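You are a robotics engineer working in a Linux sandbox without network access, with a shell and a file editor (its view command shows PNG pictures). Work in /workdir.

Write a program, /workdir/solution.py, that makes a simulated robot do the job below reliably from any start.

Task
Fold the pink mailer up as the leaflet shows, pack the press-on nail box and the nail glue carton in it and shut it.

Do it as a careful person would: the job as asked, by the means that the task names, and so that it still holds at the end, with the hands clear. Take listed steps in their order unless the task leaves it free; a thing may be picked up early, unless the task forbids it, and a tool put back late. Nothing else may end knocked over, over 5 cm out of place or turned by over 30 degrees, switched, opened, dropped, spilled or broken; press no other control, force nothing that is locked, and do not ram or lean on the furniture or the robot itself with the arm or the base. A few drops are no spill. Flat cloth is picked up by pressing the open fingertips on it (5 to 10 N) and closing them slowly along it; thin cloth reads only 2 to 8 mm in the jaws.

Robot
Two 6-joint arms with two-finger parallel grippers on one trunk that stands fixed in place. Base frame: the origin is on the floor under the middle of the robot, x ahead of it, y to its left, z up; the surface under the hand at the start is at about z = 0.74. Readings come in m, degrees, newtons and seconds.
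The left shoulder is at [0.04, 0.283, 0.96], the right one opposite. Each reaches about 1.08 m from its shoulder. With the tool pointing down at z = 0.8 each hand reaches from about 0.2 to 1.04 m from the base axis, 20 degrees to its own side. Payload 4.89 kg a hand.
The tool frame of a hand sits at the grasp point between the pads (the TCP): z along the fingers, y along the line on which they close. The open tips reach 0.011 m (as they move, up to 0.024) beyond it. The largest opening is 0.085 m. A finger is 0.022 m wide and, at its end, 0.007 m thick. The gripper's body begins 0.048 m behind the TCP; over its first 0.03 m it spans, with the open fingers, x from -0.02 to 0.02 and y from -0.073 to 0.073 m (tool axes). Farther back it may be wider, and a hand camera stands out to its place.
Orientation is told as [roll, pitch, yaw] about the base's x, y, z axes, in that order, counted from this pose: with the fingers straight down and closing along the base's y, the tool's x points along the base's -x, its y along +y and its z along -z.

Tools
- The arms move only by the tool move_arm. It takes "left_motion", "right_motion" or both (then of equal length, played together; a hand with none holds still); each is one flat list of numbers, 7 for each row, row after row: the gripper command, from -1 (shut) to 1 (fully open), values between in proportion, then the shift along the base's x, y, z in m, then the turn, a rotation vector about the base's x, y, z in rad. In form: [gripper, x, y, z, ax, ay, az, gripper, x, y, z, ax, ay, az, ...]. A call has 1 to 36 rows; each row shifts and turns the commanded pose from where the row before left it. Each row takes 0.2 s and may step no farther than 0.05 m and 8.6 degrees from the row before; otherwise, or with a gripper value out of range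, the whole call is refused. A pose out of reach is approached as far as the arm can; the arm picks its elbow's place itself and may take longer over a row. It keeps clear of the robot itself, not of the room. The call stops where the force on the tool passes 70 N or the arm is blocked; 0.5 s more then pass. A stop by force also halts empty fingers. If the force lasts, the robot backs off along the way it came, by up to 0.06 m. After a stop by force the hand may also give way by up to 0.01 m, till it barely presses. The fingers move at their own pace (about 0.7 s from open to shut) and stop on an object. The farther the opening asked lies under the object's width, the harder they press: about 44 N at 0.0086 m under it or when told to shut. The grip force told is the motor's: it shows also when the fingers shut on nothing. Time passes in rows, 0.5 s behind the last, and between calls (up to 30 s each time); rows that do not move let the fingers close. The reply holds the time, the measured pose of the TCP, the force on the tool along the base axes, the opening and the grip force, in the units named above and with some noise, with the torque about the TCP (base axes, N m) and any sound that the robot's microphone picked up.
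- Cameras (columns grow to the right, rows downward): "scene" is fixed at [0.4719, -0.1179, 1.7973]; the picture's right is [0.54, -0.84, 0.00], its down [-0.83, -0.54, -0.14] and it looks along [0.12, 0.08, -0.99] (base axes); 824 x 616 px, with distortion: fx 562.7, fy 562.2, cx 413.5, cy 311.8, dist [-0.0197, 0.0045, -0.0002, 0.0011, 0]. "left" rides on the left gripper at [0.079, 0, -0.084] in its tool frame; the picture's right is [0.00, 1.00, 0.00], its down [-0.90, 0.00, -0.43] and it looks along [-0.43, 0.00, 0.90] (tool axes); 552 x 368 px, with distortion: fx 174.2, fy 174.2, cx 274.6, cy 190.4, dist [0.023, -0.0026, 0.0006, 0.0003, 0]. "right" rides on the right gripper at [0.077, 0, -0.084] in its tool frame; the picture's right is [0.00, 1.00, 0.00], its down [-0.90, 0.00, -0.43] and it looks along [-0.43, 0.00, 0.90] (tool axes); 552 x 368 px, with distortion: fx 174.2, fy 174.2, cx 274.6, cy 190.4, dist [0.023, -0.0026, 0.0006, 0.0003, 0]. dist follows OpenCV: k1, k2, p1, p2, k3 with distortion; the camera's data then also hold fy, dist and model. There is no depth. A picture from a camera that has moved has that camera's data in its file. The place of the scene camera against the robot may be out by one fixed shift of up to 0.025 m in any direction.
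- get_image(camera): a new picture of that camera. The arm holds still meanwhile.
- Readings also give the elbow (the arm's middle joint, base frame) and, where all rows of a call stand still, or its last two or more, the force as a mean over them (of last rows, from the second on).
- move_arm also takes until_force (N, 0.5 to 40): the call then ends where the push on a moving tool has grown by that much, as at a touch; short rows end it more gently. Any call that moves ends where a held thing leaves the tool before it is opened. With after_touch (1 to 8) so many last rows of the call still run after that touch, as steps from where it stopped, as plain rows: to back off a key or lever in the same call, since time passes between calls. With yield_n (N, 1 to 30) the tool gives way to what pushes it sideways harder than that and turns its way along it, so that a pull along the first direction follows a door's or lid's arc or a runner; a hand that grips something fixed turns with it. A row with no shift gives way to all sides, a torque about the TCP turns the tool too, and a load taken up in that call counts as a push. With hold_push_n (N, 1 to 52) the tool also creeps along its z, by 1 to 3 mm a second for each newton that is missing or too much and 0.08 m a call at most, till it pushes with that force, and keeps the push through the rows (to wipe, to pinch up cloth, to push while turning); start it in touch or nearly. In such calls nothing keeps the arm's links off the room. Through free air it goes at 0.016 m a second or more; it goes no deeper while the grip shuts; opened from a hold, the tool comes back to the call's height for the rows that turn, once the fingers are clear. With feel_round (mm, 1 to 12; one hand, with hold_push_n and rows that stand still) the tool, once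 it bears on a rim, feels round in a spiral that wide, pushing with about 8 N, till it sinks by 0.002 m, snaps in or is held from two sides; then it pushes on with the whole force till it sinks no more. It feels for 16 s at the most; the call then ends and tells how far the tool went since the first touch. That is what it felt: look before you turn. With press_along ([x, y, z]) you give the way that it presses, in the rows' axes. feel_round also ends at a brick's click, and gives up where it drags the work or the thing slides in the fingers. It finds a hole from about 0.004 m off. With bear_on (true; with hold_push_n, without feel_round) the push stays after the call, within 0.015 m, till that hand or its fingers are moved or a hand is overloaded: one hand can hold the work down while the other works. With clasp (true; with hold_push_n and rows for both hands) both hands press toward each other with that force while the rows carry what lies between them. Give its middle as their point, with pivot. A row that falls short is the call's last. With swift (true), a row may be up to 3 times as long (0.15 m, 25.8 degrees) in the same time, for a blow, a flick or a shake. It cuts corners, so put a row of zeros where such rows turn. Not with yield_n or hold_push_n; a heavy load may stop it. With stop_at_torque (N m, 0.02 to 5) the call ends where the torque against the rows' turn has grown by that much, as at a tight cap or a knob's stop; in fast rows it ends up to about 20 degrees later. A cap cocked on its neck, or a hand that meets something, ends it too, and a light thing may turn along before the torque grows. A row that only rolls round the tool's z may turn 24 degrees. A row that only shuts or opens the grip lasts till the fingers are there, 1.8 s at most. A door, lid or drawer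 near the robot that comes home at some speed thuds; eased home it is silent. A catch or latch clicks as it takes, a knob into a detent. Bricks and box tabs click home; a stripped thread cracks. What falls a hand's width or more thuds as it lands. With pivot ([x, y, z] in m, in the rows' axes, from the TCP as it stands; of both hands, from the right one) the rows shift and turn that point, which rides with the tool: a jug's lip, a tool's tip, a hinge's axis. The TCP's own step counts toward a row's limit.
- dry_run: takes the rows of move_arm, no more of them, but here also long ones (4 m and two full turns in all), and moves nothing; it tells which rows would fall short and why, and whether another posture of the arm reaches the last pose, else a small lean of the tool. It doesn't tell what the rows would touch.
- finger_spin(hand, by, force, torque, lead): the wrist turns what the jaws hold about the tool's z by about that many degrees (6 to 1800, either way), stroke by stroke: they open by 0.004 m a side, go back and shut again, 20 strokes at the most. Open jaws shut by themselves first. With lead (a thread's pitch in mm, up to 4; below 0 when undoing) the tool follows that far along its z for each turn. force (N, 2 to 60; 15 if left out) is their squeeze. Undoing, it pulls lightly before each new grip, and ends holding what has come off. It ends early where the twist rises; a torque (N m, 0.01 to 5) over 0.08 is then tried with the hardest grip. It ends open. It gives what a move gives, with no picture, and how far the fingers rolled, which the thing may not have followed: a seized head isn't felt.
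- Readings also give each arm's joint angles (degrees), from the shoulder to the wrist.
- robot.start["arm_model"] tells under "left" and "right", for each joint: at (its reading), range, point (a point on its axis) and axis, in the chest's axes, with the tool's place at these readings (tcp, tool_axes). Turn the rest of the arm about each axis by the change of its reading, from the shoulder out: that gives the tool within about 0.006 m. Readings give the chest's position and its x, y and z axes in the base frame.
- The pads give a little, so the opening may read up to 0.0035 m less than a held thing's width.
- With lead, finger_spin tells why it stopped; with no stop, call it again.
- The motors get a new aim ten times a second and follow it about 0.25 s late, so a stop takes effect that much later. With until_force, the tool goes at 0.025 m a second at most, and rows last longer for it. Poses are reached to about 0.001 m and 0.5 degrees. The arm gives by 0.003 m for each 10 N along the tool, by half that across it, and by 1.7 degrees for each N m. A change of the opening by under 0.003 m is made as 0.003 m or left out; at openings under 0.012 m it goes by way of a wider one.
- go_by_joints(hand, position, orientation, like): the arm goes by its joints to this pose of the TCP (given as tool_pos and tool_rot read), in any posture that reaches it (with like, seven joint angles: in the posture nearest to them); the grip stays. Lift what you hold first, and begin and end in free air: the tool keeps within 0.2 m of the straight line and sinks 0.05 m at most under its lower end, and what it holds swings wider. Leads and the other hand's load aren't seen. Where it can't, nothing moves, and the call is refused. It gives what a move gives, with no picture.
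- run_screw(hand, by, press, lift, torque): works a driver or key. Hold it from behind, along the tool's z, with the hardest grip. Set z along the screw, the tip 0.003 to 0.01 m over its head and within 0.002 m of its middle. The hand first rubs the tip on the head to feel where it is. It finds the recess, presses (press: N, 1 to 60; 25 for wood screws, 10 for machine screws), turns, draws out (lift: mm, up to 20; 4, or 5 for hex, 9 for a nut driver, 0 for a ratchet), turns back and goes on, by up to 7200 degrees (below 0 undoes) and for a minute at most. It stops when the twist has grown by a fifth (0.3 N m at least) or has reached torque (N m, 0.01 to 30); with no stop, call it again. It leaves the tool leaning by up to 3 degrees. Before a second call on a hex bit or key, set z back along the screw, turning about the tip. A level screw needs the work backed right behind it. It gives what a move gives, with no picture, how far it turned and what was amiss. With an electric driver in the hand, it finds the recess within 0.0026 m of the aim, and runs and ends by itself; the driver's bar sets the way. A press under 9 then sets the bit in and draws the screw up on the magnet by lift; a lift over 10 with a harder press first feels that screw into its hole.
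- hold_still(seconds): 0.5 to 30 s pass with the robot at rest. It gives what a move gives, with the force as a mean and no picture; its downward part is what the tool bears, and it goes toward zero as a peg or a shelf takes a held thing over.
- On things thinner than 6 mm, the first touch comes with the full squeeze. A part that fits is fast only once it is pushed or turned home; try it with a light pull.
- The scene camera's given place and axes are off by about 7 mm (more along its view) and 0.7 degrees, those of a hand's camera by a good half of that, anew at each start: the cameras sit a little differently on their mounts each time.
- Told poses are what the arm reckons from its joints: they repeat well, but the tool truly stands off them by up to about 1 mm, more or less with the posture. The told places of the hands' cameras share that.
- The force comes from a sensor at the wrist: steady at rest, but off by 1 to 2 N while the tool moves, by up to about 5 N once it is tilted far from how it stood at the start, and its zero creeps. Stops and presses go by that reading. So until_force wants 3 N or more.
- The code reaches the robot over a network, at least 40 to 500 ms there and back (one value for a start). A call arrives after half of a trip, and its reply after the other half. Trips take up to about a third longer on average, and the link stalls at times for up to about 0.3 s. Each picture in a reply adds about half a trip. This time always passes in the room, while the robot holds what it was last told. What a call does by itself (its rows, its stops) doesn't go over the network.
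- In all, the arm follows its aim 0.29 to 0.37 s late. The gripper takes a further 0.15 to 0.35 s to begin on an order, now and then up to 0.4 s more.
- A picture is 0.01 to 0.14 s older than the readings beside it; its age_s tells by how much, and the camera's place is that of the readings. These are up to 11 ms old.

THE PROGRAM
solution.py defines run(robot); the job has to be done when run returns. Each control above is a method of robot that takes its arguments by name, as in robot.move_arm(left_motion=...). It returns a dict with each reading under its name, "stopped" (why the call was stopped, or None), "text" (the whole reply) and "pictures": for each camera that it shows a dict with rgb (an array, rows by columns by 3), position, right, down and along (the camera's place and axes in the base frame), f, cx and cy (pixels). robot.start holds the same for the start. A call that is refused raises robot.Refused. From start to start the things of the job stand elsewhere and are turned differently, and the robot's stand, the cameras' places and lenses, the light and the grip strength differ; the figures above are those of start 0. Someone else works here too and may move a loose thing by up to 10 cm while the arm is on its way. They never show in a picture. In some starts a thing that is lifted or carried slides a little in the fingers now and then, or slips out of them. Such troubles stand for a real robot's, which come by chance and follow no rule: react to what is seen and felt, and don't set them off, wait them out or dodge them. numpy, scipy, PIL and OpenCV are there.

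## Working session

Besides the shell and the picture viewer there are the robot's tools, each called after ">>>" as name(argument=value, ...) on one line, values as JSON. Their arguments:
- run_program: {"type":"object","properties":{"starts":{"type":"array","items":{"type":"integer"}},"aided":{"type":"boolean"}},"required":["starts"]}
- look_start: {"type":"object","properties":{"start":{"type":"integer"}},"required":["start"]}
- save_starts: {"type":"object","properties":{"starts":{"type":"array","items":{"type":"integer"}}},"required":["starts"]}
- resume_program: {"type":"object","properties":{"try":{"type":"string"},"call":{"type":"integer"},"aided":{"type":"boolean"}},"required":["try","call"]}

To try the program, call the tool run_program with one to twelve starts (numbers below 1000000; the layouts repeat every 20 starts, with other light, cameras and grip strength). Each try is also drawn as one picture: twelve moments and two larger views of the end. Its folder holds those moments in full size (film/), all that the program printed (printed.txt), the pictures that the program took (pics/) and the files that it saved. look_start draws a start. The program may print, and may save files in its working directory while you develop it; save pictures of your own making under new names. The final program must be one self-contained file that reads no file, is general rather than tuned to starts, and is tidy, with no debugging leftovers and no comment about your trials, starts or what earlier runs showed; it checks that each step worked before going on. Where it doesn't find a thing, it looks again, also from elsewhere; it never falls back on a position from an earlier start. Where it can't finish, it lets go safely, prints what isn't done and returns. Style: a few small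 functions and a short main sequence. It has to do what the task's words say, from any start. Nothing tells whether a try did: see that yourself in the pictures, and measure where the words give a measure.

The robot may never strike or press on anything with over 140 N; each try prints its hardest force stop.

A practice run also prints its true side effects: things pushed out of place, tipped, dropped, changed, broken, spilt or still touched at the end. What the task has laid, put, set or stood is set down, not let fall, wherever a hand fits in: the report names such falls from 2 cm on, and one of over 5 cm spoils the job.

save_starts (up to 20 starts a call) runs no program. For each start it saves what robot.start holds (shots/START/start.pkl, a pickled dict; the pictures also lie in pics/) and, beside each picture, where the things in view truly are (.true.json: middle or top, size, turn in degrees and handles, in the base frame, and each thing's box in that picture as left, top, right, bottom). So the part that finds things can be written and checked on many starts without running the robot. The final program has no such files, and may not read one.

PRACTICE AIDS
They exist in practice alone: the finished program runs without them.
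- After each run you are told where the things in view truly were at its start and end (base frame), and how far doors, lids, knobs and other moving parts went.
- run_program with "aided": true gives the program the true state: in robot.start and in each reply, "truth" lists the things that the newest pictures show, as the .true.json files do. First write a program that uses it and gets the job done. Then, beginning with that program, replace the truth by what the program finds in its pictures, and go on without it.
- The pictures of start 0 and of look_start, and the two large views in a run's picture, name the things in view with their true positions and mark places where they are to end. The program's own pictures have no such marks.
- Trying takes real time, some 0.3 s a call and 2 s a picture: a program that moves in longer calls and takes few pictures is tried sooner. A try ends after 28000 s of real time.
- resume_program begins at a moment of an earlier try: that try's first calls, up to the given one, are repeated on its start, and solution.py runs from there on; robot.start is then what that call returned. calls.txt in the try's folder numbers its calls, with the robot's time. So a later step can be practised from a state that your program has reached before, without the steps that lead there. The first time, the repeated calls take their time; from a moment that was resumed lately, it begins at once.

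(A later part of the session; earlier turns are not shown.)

View /workdir/view/s.png

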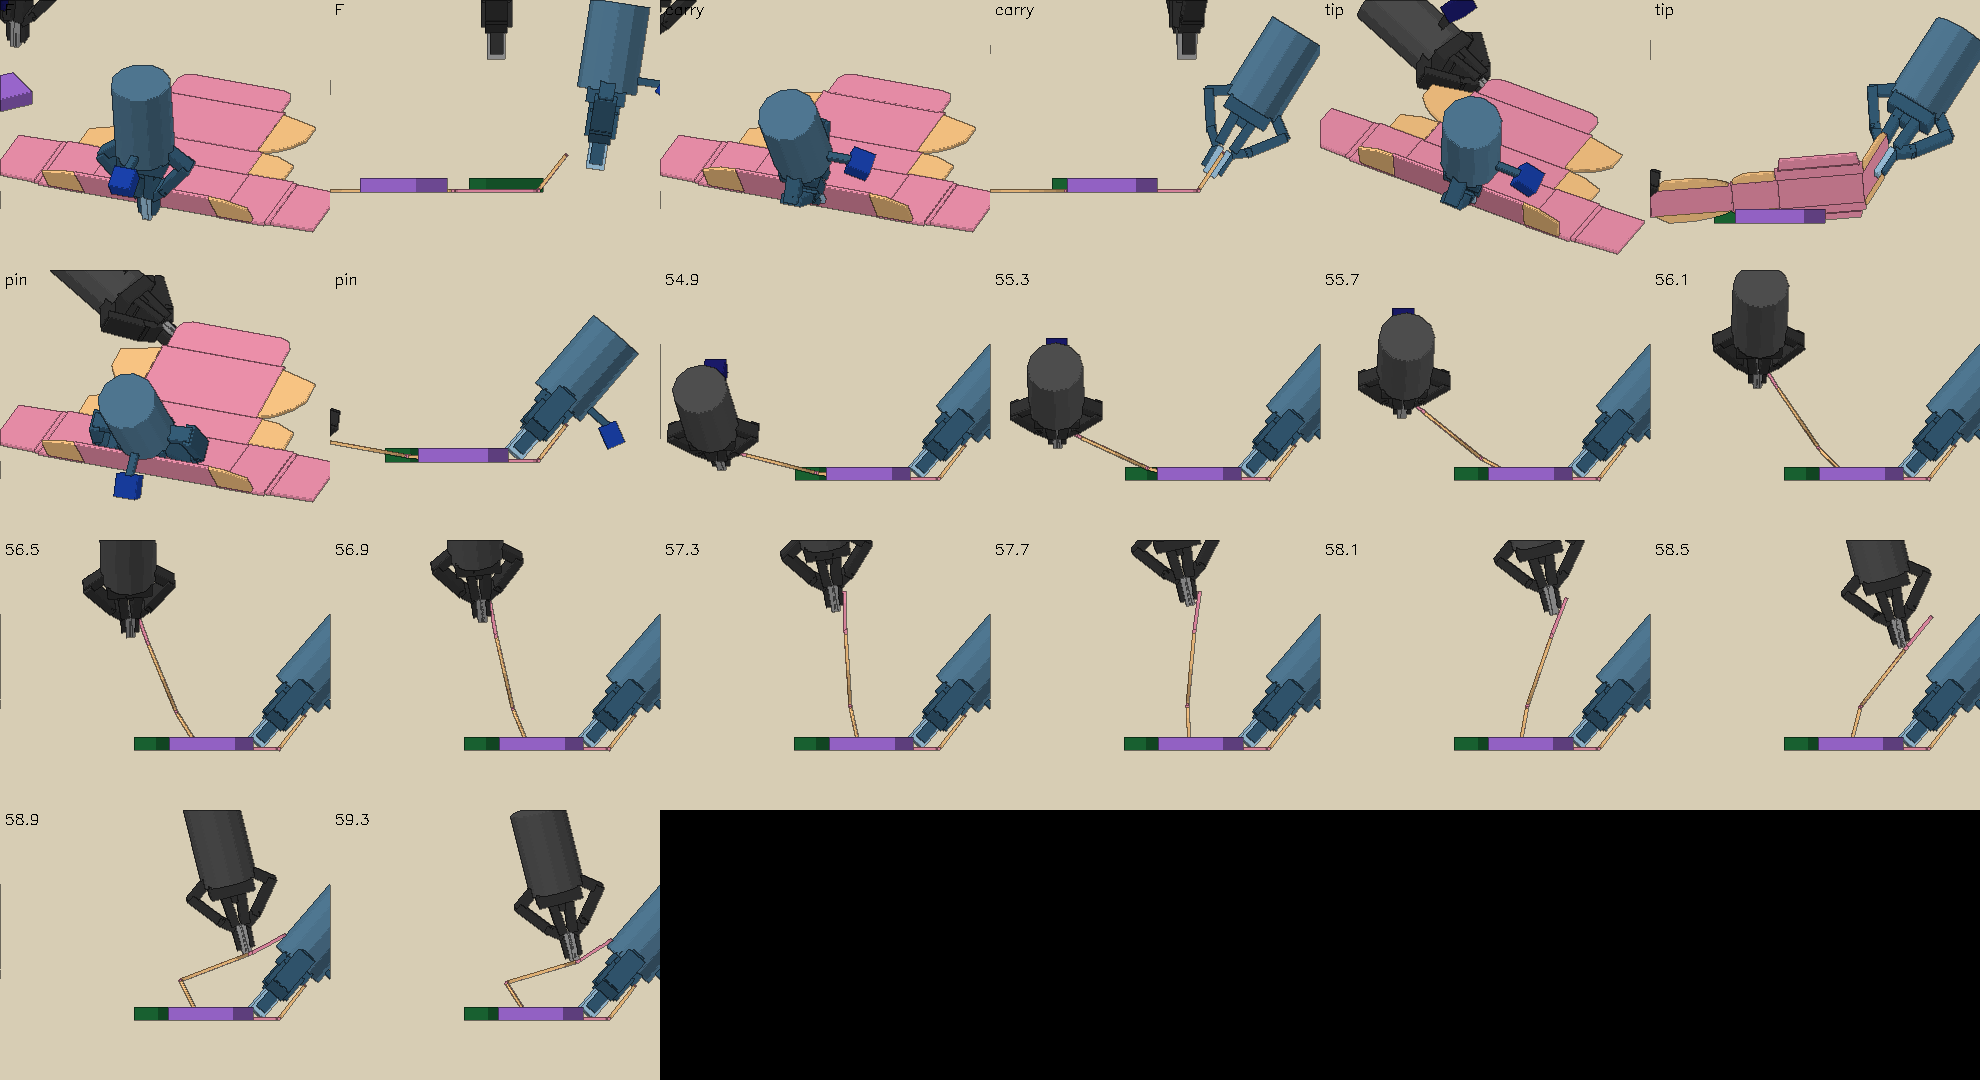

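```bash
cd /workdir; cat dev/core.py
```

```text
import numpy as np, cv2
from scipy.spatial.transform import Rotation as Rot

HANDS = {1: 'left', -1: 'right'}
DOWN = np.diag([-1., 1., -1.])


def sin(a): return np.sin(np.radians(a))
def cos(a): return np.cos(np.radians(a))
def turn(axes, *angles): return Rot.from_euler(axes, angles if len(axes) > 1 else angles[0], degrees=True).as_matrix()


def pose(u, w, z, out=0, back=0, spin=0, gap=0, x=0, y=0, swing=0):
    """A hand's pose on the mailer, by the middle of its fingertips or a point (x, y) beside it."""
    R = turn('z', -swing) @ turn('zxy', spin, -out, back) @ DOWN
    reach = np.sqrt(57.5**2-(gap/2-5.7)**2)-33.2
    return np.array([u, w, z])-R @ [x, y, reach], R, gap


class Arms:
    def __init__(self, robot):
        self.robot, self.reading = robot, robot.start
        self.aim = {s: (*self.measured(s), 85.) for s in HANDS}
        self.origin, self.axes = np.zeros(3), np.eye(3)
        self.level = {s: 0. for s in HANDS}
        self.T = {}; self.said = {}; self.snd = ''; self.note(robot.start)

    def note(self, rep):
        for t in rep.get('truth', []) or []: self.T[t['name'].replace('pink mailer ', '')] = t

    def get(self, side, name): return np.array(self.reading[f'{HANDS[side]}_{name}'])

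    def measured(self, side): return self.get(side, 'tool_pos')*1000, turn('xyz', *self.get(side, 'tool_rot')) @ DOWN

    def force(self, side): return self.axes.T @ self.get(side, 'wrist_force')*[1, side, 1]

    def settle(self, side):
        self.aim[side] = (*self.measured(side), self.aim[side][2])

    def place(self, side, p):
        M = np.diag([1, side, 1])
        return self.origin+self.axes @ M @ p[0]+[0, 0, self.level[side]], self.axes @ M @ p[1] @ M, p[2]

    def back(self, side):
        M = np.diag([1, side, 1]); p, R, gap = self.aim[side]
        return M @ self.axes.T @ (p-self.origin-[0, 0, self.level[side]]), M @ self.axes.T @ R @ M, gap

    def go(self, paths, step=45., **options):
        """Moves each named hand through its list of poses, in which w counts toward that hand's side."""
        goals = {s: [] for s in paths}
        for i in range(max(map(len, paths.values()))):
            legs = {}
            for s, path in paths.items():
                (p0, R0, _), (p, R, gap) = (goals[s] or [self.aim[s]])[-1], self.place(s, path[min(i, len(path)-1)])
                legs[s] = p0, R0, p-p0, Rot.from_matrix(R @ R0.T), gap
            n = int(max(max(np.linalg.norm(d)/step, r.magnitude()/0.148) for _, _, d, r, _ in legs.values())-1e-6)+1
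            for s, (p0, R0, d, r, gap) in legs.items():
                goals[s] += [(p0+d*k/n, (r**(k/n)).as_matrix() @ R0, gap) for k in range(1, n+1)]
        while goals[s]:
            rows = {}
            for s in paths:
                way = [self.aim[s]]+goals[s][:36]
                rows[HANDS[s]+'_motion'] = [float(x) for (p0, R0, _), (p, R, gap) in zip(way, way[1:]) for x in (gap/42.5-1, *(p-p0)/1000, *Rot.from_matrix(R @ R0.T).as_rotvec())]
                self.aim[s], goals[s] = way[-1], goals[s][36:]
            self.reading = self.robot.move_arm(**rows, **options)
            self.snd += ''.join(f' {k.upper()}' for k in ('click', 'thud', 'crack') if k in self.reading['text'])
            if self.reading['stopped']:
                print('STOP', self.reading['stopped'][:150])
                for s in paths:
                    self.settle(s)
                if 'left the tool' in self.reading['stopped'] and not options:
                    near = min(range(len(paths[s])), key=lambda i: np.linalg.norm(self.place(s, paths[s][i])[0]-self.aim[s][0]))
                    return self.go({s: path[min(near, len(path)-1):] for s, path in paths.items()}, step)
                return False
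        return True

    # ---- development helpers
    def truth_frame(self):
        m = self.T['pink mailer']; self.origin = np.array([m['centre'][0]*1000, m['centre'][1]*1000, 740.]); self.axes = turn('z', m['yaw']+90)

    def report(self, tag, cam='all', views=None, **kw):
        if type(self.robot).__name__ == 'Sim': self.robot.shot(tag, **({'views': views} if views else {}), **kw)
        if cam:
            for t in self.T.values(): t['old'] = 1
            for c in (('scene', 'left', 'right') if cam == 'all' else (cam,)): self.note(self.robot.get_image(camera=c))
        m = self.T['pink mailer']; d = self.axes.T @ (np.array(m['centre'])*1000-self.origin)
        short = lambda n: ''.join(w[0] for w in n.split()).upper()
        snd = self.snd; self.snd = ''
        print(f"{tag} t{self.reading['time']}", snd, *[f"{self.get(s,'wrist_force').round(0).astype(int).tolist()}o{self.get(s,'opening')*1000:.0f}".replace(' ','') for s in HANDS],
              f"{d[0]:.0f},{d[1]:.0f} y{m['yaw']+90:.0f}{' tilt%d' % m['tilt'] if m['tilt'] else ''}|", *([f"{short(n)}{t['now']:.0f}{'?'*t.get('old', 0)}" for n, t in self.T.items() if abs(t.get('now', 0)-self.said.get(n, 0)) > 2 and not self.said.update({n: t['now']})] if cam else []))
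```

```bash
cd /workdir; cat dev/steps.py; cat dev/m1.py; cat dev/loc.py; cat dev/t1.py
```

```text
def beside(point, normal, clear=0, **lean):
    """Pose of the shut fingers when their tip touches the card at this point of its middle plane."""
    half = abs(np.array(normal) @ pose(0, 0, 0, **lean)[1][:, :2]) @ [11, 7]
    return pose(*np.add(point, np.multiply(normal, 1.5+clear+half)), **lean)


def raised(p, height, along=0):
    return p[0]+[0, 0, height]-along*p[1][:, 2], p[1], p[2]


def on_floor(u, w, **lean):
    return beside((u, w, 1.5), (0, 0, 1), **lean)


def pin(a, side, p, force=32):
    """Comes down at this pose and keeps pressing."""
    a.go({side: [raised(p, 12, 15), raised(p, 4)]})
    a.go({side: [raised(p, 2)]*6}, hold_push_n=force, bear_on=True, press_along=[0, 0, -1])
    a.pinned[side] = p


def unpin(a, side):
    p = a.pinned.pop(side)
    a.go({side: [raised(p, 15), raised(p, 25, 15)]+[raised(p, 25, 15)]*3})
    a.settle(side)


def raise_front(a, side, w=24):
    def edge(angle, depth):
        r = 58.5-depth
        return pose(-54-r*cos(angle)-1.5*sin(angle), w, r*sin(angle), x=-11)
    def behind(angle, r=57):
        lean = min(25, angle/4)
        under = 12*np.array([sin(lean), -cos(lean)] if angle < 90-lean else [cos(angle), -sin(angle)])
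        u, z = under+[-54-r*cos(angle)-1.5*sin(angle), 1.5+r*sin(angle)-1.5*cos(angle)]
        return pose(u, w, max(z, 2), back=-lean, x=-11)
    p = on_floor(3, -w, back=30, gap=85)
    a.go({-side: [raised(p, 70, 30)], side: [pose(-130, w+40, 90)]}); pin(a, -side, p, 40)
    for attempt in range(6):
        a.go({side: [raised(edge(0, -9), 25)]+[raised(edge(0, -9), 4)]*4})
        a.settle(side)
        free, depth = a.force(side), 0
        a.go({side: [raised(edge(0, -9), z) for z in (2, 0, -1.5, -2.5, -2.5, -2.5, -2.5)]})
        a.level[side] += 0.38*(a.force(side)-free)[2]-2.7
        a.go({side: [edge(0, -9)]})
        log = []
        for _ in range(5):
            depth += np.clip((15+(a.force(side)-free)[0])/2, 2, 5)
            a.go({side: [edge(0, depth)]*3}, step=6)
            log += [round(depth, 1), (a.force(side)-free).round().astype(int).tolist()]
            if (free-a.force(side))[0] > 13:
                break
        for t in (2, 4, 7, 11, 16, 22):
            a.go({side: [edge(t, depth)]*3})
            log += [round((a.force(side)-free)[0])]
            if (free-a.force(side))[0] < 3:
                break
        else:
            a.go({side: [edge(t, depth) for t in (26, 31, 37, 44, 51, 58, 58)]})
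        log += [(a.force(side)-free).round().astype(int).tolist()]
        a.go({side: [edge(40, depth), edge(26, depth), edge(26, -12), edge(10, -12), pose(-118, w, 3, x=-11)]
                    + [behind(t) for t in (12, 18, 25, 33, 42, 52, 63, 75, 88, 100, 106, 106)]})
        loaded = a.force(side)
        a.go({side: [behind(80), behind(55, 60)]+[behind(35, 75)]*3})
        print('lift', round(a.level[side], 1), *[str(x).replace(' ', '') for x in log], (loaded-a.force(side)).round(1))
        if np.linalg.norm(loaded-a.force(side)) > 2.5:
            unpin(a, -side)
            a.go({-side: [raised(p, 80, 30), pose(0, 200, 170)]})
            return
    raise SystemExit


def on_front(angle, r=25, gap=0, roll=0, pivot=190):
    """Pose in which the jaws hold the front wall at this angle; roll tips the blank about this hand's side."""
    p, R, gap = pose(-54-r*cos(angle), 14, 1.5+r*sin(angle), back=angle-90, spin=-90, gap=gap)
    tip, pivot = turn('x', -roll), np.array([0, pivot, 0])
    return pivot+tip @ (p-pivot)-[0, 300*(1-cos(roll)), 0], tip @ R, gap


def take_front(a, side, angle):
    a.go({side: [on_front(angle, r, 46) for r in (110, 68, 25, 25)]+[on_front(angle, gap=g) for g in (28, 10, 0, 0, 0, 0, 0)]})


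def leave_front(a, side, angle):
    a.go({side: [on_front(angle)]+[on_front(angle, gap=30)]*4+[on_front(angle, 95, 30)]})


def carry(a, side, angle, to):
    a.go({side: [raised(on_front(angle), 2)]})
    a.origin, a.axes = np.array([*to, a.origin[2]]), np.eye(3)
    a.go({side: [raised(on_front(angle), 2), on_front(angle)]}, step=20)


def raise_back(a, side, top=131):
    def hook(angle, r=196, w=76, depth=22, out=62, back=0, swing=0):
        return raised(beside((54+r*cos(angle), w, 1.5+r*sin(angle)), (sin(angle), 0, -cos(angle)), out=out, back=back, spin=90, swing=swing), 0, -depth)
    def low(away, z=12):
        return pose(247+away/4, 54+away, z, out=62, spin=90, swing=15)
    a.go({-side: [on_front(58, roll=7), on_front(58, roll=14)], side: [pose(170, 220, 110, out=30, spin=45), low(60, 50)]})
    a.go({side: [low(40), low(0), low(0)]})
    a.report('tip', HANDS[side])
    a.go({-side: [on_front(51+r/2, roll=r) for r in (10, 6, 3, 0)]})
    leave_front(a, -side, 51)
    p = on_floor(-22, 0, back=-40, gap=85)
    a.go({-side: [pose(-75, 0, 95, back=-32, gap=85), raised(p, 12, 60)]}); pin(a, -side, p)
    a.report('pin', HANDS[side])
    a.go({side: [hook(t, swing=max(0, 25-t)) for t in (12, 16, 21, 27, 34, 42)]+[hook(50, 198, out=55), hook(58, 201, 76, 22, 47, 2), hook(67, 206, 75, 21, 38, 5), hook(76, 212, 69, 19, 28, 8), hook(85, 215, 58, 18, 18, 11)]
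                + [hook(t, r, 38, d, 8, 14) for t, r, d in ((94, 216, 16), (104, 200, 0), (112, 180, 0), (118, 160, 0), (123, 135, 0), (127, 110, 0), (top, 95, 0), (top, 95, 0), (top, 95, 0))]})
    a.report('Btop', HANDS[side])
    a.go({side: [hook(t, r, 38, 0, 8, 14) for t, r in ((122, 140), (108, 185), (85, 203), (65, 208), (55, 215))]+[pose(170, 170, 240, spin=45)]})
    unpin(a, -side)
    a.go({-side: [raised(p, 12, 70)], side: [pose(0, 230, 170, out=20)]})


def bend_front(a, side, top=133, w=25):
    def at(angle, r=45):
        return beside((-54-r*cos(angle), w, 1.5+r*sin(angle)), (-sin(angle), 0, -cos(angle)), back=-36)
    p = on_floor(28, 25, back=5, gap=85)
    a.go({side: [pose(-140, 170, 110, back=-20)], -side: [pose(-15, 15, 80, back=-15, gap=85), raised(p, 40)]}); pin(a, -side, p)
    a.go({side: [pose(-130, w, 40, back=-36)]+[at(t) for t in (35, 47, 60, 75, 90, 105, 120, 130)]+[at(top)]*3})
    a.report('Ftop', None)
    a.go({side: [at(110, 47), at(80, 50), at(50, 55), pose(-120, 100, 70, back=-20), pose(-90, 200, 110, out=30)]}, step=30)
    unpin(a, -side)
    a.go({-side: [pose(-10, 20, 90, gap=85)]})


def fold_ear(a, side, end, wall, last=166):
    def at(angle, s=35, r=13, clear=0):
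        inward = np.array([-end*sin(wall), 0, cos(wall)])
        hinge = np.array([end*(54+r*cos(wall)), 90, 1.5+r*sin(wall)])
        return beside(hinge+s*(sin(angle)*inward+[0, cos(angle), 0]), -cos(angle)*inward+[0, sin(angle), 0], clear, out=45, back=-14*np.clip(angle/90, 0, 1)*(end > 0))
    u = end*(84+22*cos(wall))
    a.go({side: [pose(u, 175, 60, out=45), pose(u, 127, 15, out=45)]+[at(t) for t in range(0, last, 20)]+[at(last)]*2
                + [at(140), at(115), at(90, clear=8), pose(0, 160, 70, out=45)]}, step=30)


def raise_side(a, side, wall, pivot):
    def under(angle, r=104):
        return beside((-15, 93+r*cos(angle), 1.5+r*sin(angle)), (0, sin(angle), -cos(angle)), max(0, 40-angle)/3, out=50)
    low = pose(-15, 200, 10, out=50)
    a.go({-side: [on_front(wall, roll=3600/(pivot+210), pivot=pivot)], side: [pose(-15, 245, 50, out=50)]})
    a.go({side: [pose(-15, 232, 10, out=50), low, low]})
    a.go({-side: [on_front(wall, roll=4, pivot=pivot), on_front(wall)]})
    a.go({side: [under(t) for t in (18, 26, 36, 48, 60, 72, 84, 90, 90, 70, 50, 32)]+[pose(-15, 235, 60, out=45), pose(-15, 225, 120, out=35)]})


def hold_ears(a, side, start=57):
    def at(wall, dz=0):
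        u, z = 54+45.3*cos(wall)-41*sin(wall), 3+45.3*sin(wall)+41*cos(wall)
        return pose(0, 94, z+dz, spin=-90, gap=min(85, 2*u-7+(90-wall)/8))
    a.go({side: [at(start, 60), at(start, 8)]+[at(t, -2) for t in range(start, 91, 3)]+[at(90, -5), at(90, -7), at(90, -7), at(90, -7)]})
    a.pinned[side] = at(90)


def inner_wall(outer, fold, along):
    """Point on the inner wall's face, and the face's normal, as (w, z)."""
    way = lambda angle: np.array([cos(angle), sin(angle)])
    return [93.2, 1.5]+59.2*way(outer)+6.7*way(outer+fold/2)+along*way(outer+fold)+1.5*way(outer+fold-90), way(outer+fold-90)


def roll_side(a, side):
    def push(outer, fold, clear=0):
        point, normal = inner_wall(outer, fold, 44)
        return beside((0, *point), (0, *normal), clear-1.5, out=np.interp(fold, (30, 100), (50, 20)))
    def lead(outer, fold, clear=0):
        point, normal = inner_wall(outer, fold, 44)
        return pose(0, *point+clear*normal, out=46, gap=74, y=-37)
    def pinch(fold, extra=0, dz=0):
        inside, outside = inner_wall(90, fold, 50-fold/15)[0], np.array([94.7, 22])
        (w, z), (dw, dh) = (inside+outside)/2, outside-inside
        return pose(0, w, z+dz, out=np.degrees(np.arctan2(-dh, dw)), gap=np.hypot(dw, dh)+extra)
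    a.go({side: [pose(0, 235, 110, out=45), push(25, 0, 15)]+[push(t, 0) for t in (35, 50, 65, 80)]+[push(90, f) for f in (0, 15, 30, 45, 60, 75, 90, 102, 112, 112)]}, step=20)
    a.report('pre', HANDS[side], views=((0, 0),))
    a.go({side: [push(85, 90), push(70, 70), push(55, 58), push(42, 45, 15)]+[lead(42, 45, 35)]*4}, step=25)
    a.report('back', HANDS[side], views=((0, 0),))
    a.go({side: [lead(*p) for p in ((46, 55), (55, 61), (65, 68), (75, 76), (83, 83))]+[pinch(90, 2)]*2}, step=15)
    a.report('over', HANDS[side], views=((0, 0),))
    for f in (120, 150, 172):
        a.go({side: [pinch(f-k, 1) for k in (22, 15, 7, 0, 0)]})
        a.report(f'f{f}', HANDS[side], views=((0, 0),))
    a.go({side: [pinch(180, -3)]*4})
    a.report('shut', HANDS[side], views=((0, 0),))
    a.go({side: [pinch(180, -3, -z) for z in (2, 4, 6, 8, 8, 8)]})
    a.report('press', HANDS[side], views=((0, 0),))
    a.go({side: [pinch(180, -3)]+[pinch(180, 18)]*4+[pinch(180, 18, 70)]})


def run(robot):
    a = Arms(robot); a.truth_frame(); a.pinned = {}
    def look(tag, side, **kw): a.report(tag, HANDS[side], **kw); a.truth_frame()
    c = lambda n: np.array(a.T[n]['centre'])*1000
    h = -1 if a.axes[1, 0] > 0 else 1
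    raise_front(a, h); look('F', h)
    take_front(a, h, 58)
    carry(a, h, 58, (min(a.origin[0]-10, 500), (c('press-on nail box')[1]+c('nail glue carton')[1])/2)); look('carry', h)
    raise_back(a, -h); look('B', h)
    if a.origin[0] < 450:
        take_front(a, h, 58); carry(a, h, 58, (460, a.origin[1])); leave_front(a, h, 52); look('carry', -h)
    bend_front(a, -h); look('F2', h)
    for h in (h, -h):
        take_front(a, h, 70); a.go({h: [on_front(80)]})
        for e in (-1, 1): fold_ear(a, -h, e, a.T['back wall']['now'] if e > 0 else 80)
        look('ears', -h)
        if a.T[HANDS[h]+' front ear']['now'] < 20:
            leave_front(a, h, 70); a.go({h: [pose(-70, 150, 130, out=20, spin=-45), pose(-90, 200, 110, out=45)], -h: [pose(-70, 140, 150, spin=-45, gap=40)]})
    raise_side(a, -h, 80, 190); leave_front(a, h, 70); look('side', -h)
    if type(robot).__name__ == 'Sim': robot.save('/tmp/side.pkl')
    rolls(a, h, look)


def rolls(a, h, look):
    hold_ears(a, h); look('hold', -h); roll_side(a, -h); look('free', -h); unpin(a, h); look('free', -h)
    if a.T[HANDS[-h]+' outer wall']['now'] > 80:
        h = -h
        a.go({-h: [raised(a.back(-h), 60), pose(-30, 215, 140, out=25)]})
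        take_front(a, h, 84); raise_side(a, -h, 84, 95); look('side', -h)
        roll_side(a, -h); look('free', -h); leave_front(a, h, 84)
    a.go({s: [raised(a.back(s), 70), pose(-80, 150, 150, gap=85)] for s in HANDS}); a.report('end')
import sys,time
from sim import Sim
exec(open('../solution.py').read())
r=Sim(int(sys.argv[1])); t=time.time(); run(r); print(time.time()-t); r.frames=r.frames[int(sys.argv[2]):int(sys.argv[3])] if len(sys.argv)>2 else r.frames; r.sheet(4 if len(r.frames)<17 else 6)
import sys,time
from sim import Sim
exec(open('../solution.py').read())
r=Sim(int(sys.argv[1])); t0,t1=float(sys.argv[2]),float(sys.argv[3]); adv=r.advance; n=0
def advance(*a,**k):
    global n
    x=adv(*a,**k); t=r.d.time
    if t>t0:
        n+=1
        if n%int(sys.argv[4])==0:
            r.shot('%.1f'%t,views=(eval(sys.argv[5]),),at=eval(sys.argv[6]),span=float(sys.argv[7])); print('%.1f'%t,{k:round(np.degrees(r.d.joint(k).qpos[0])) for k in sys.argv[8].split(',')},r.force('left').round(1),r.force('right').round(1))
    if t>t1: r.sheet(6); raise SystemExit
    return x
r.advance=advance
run(r)
```

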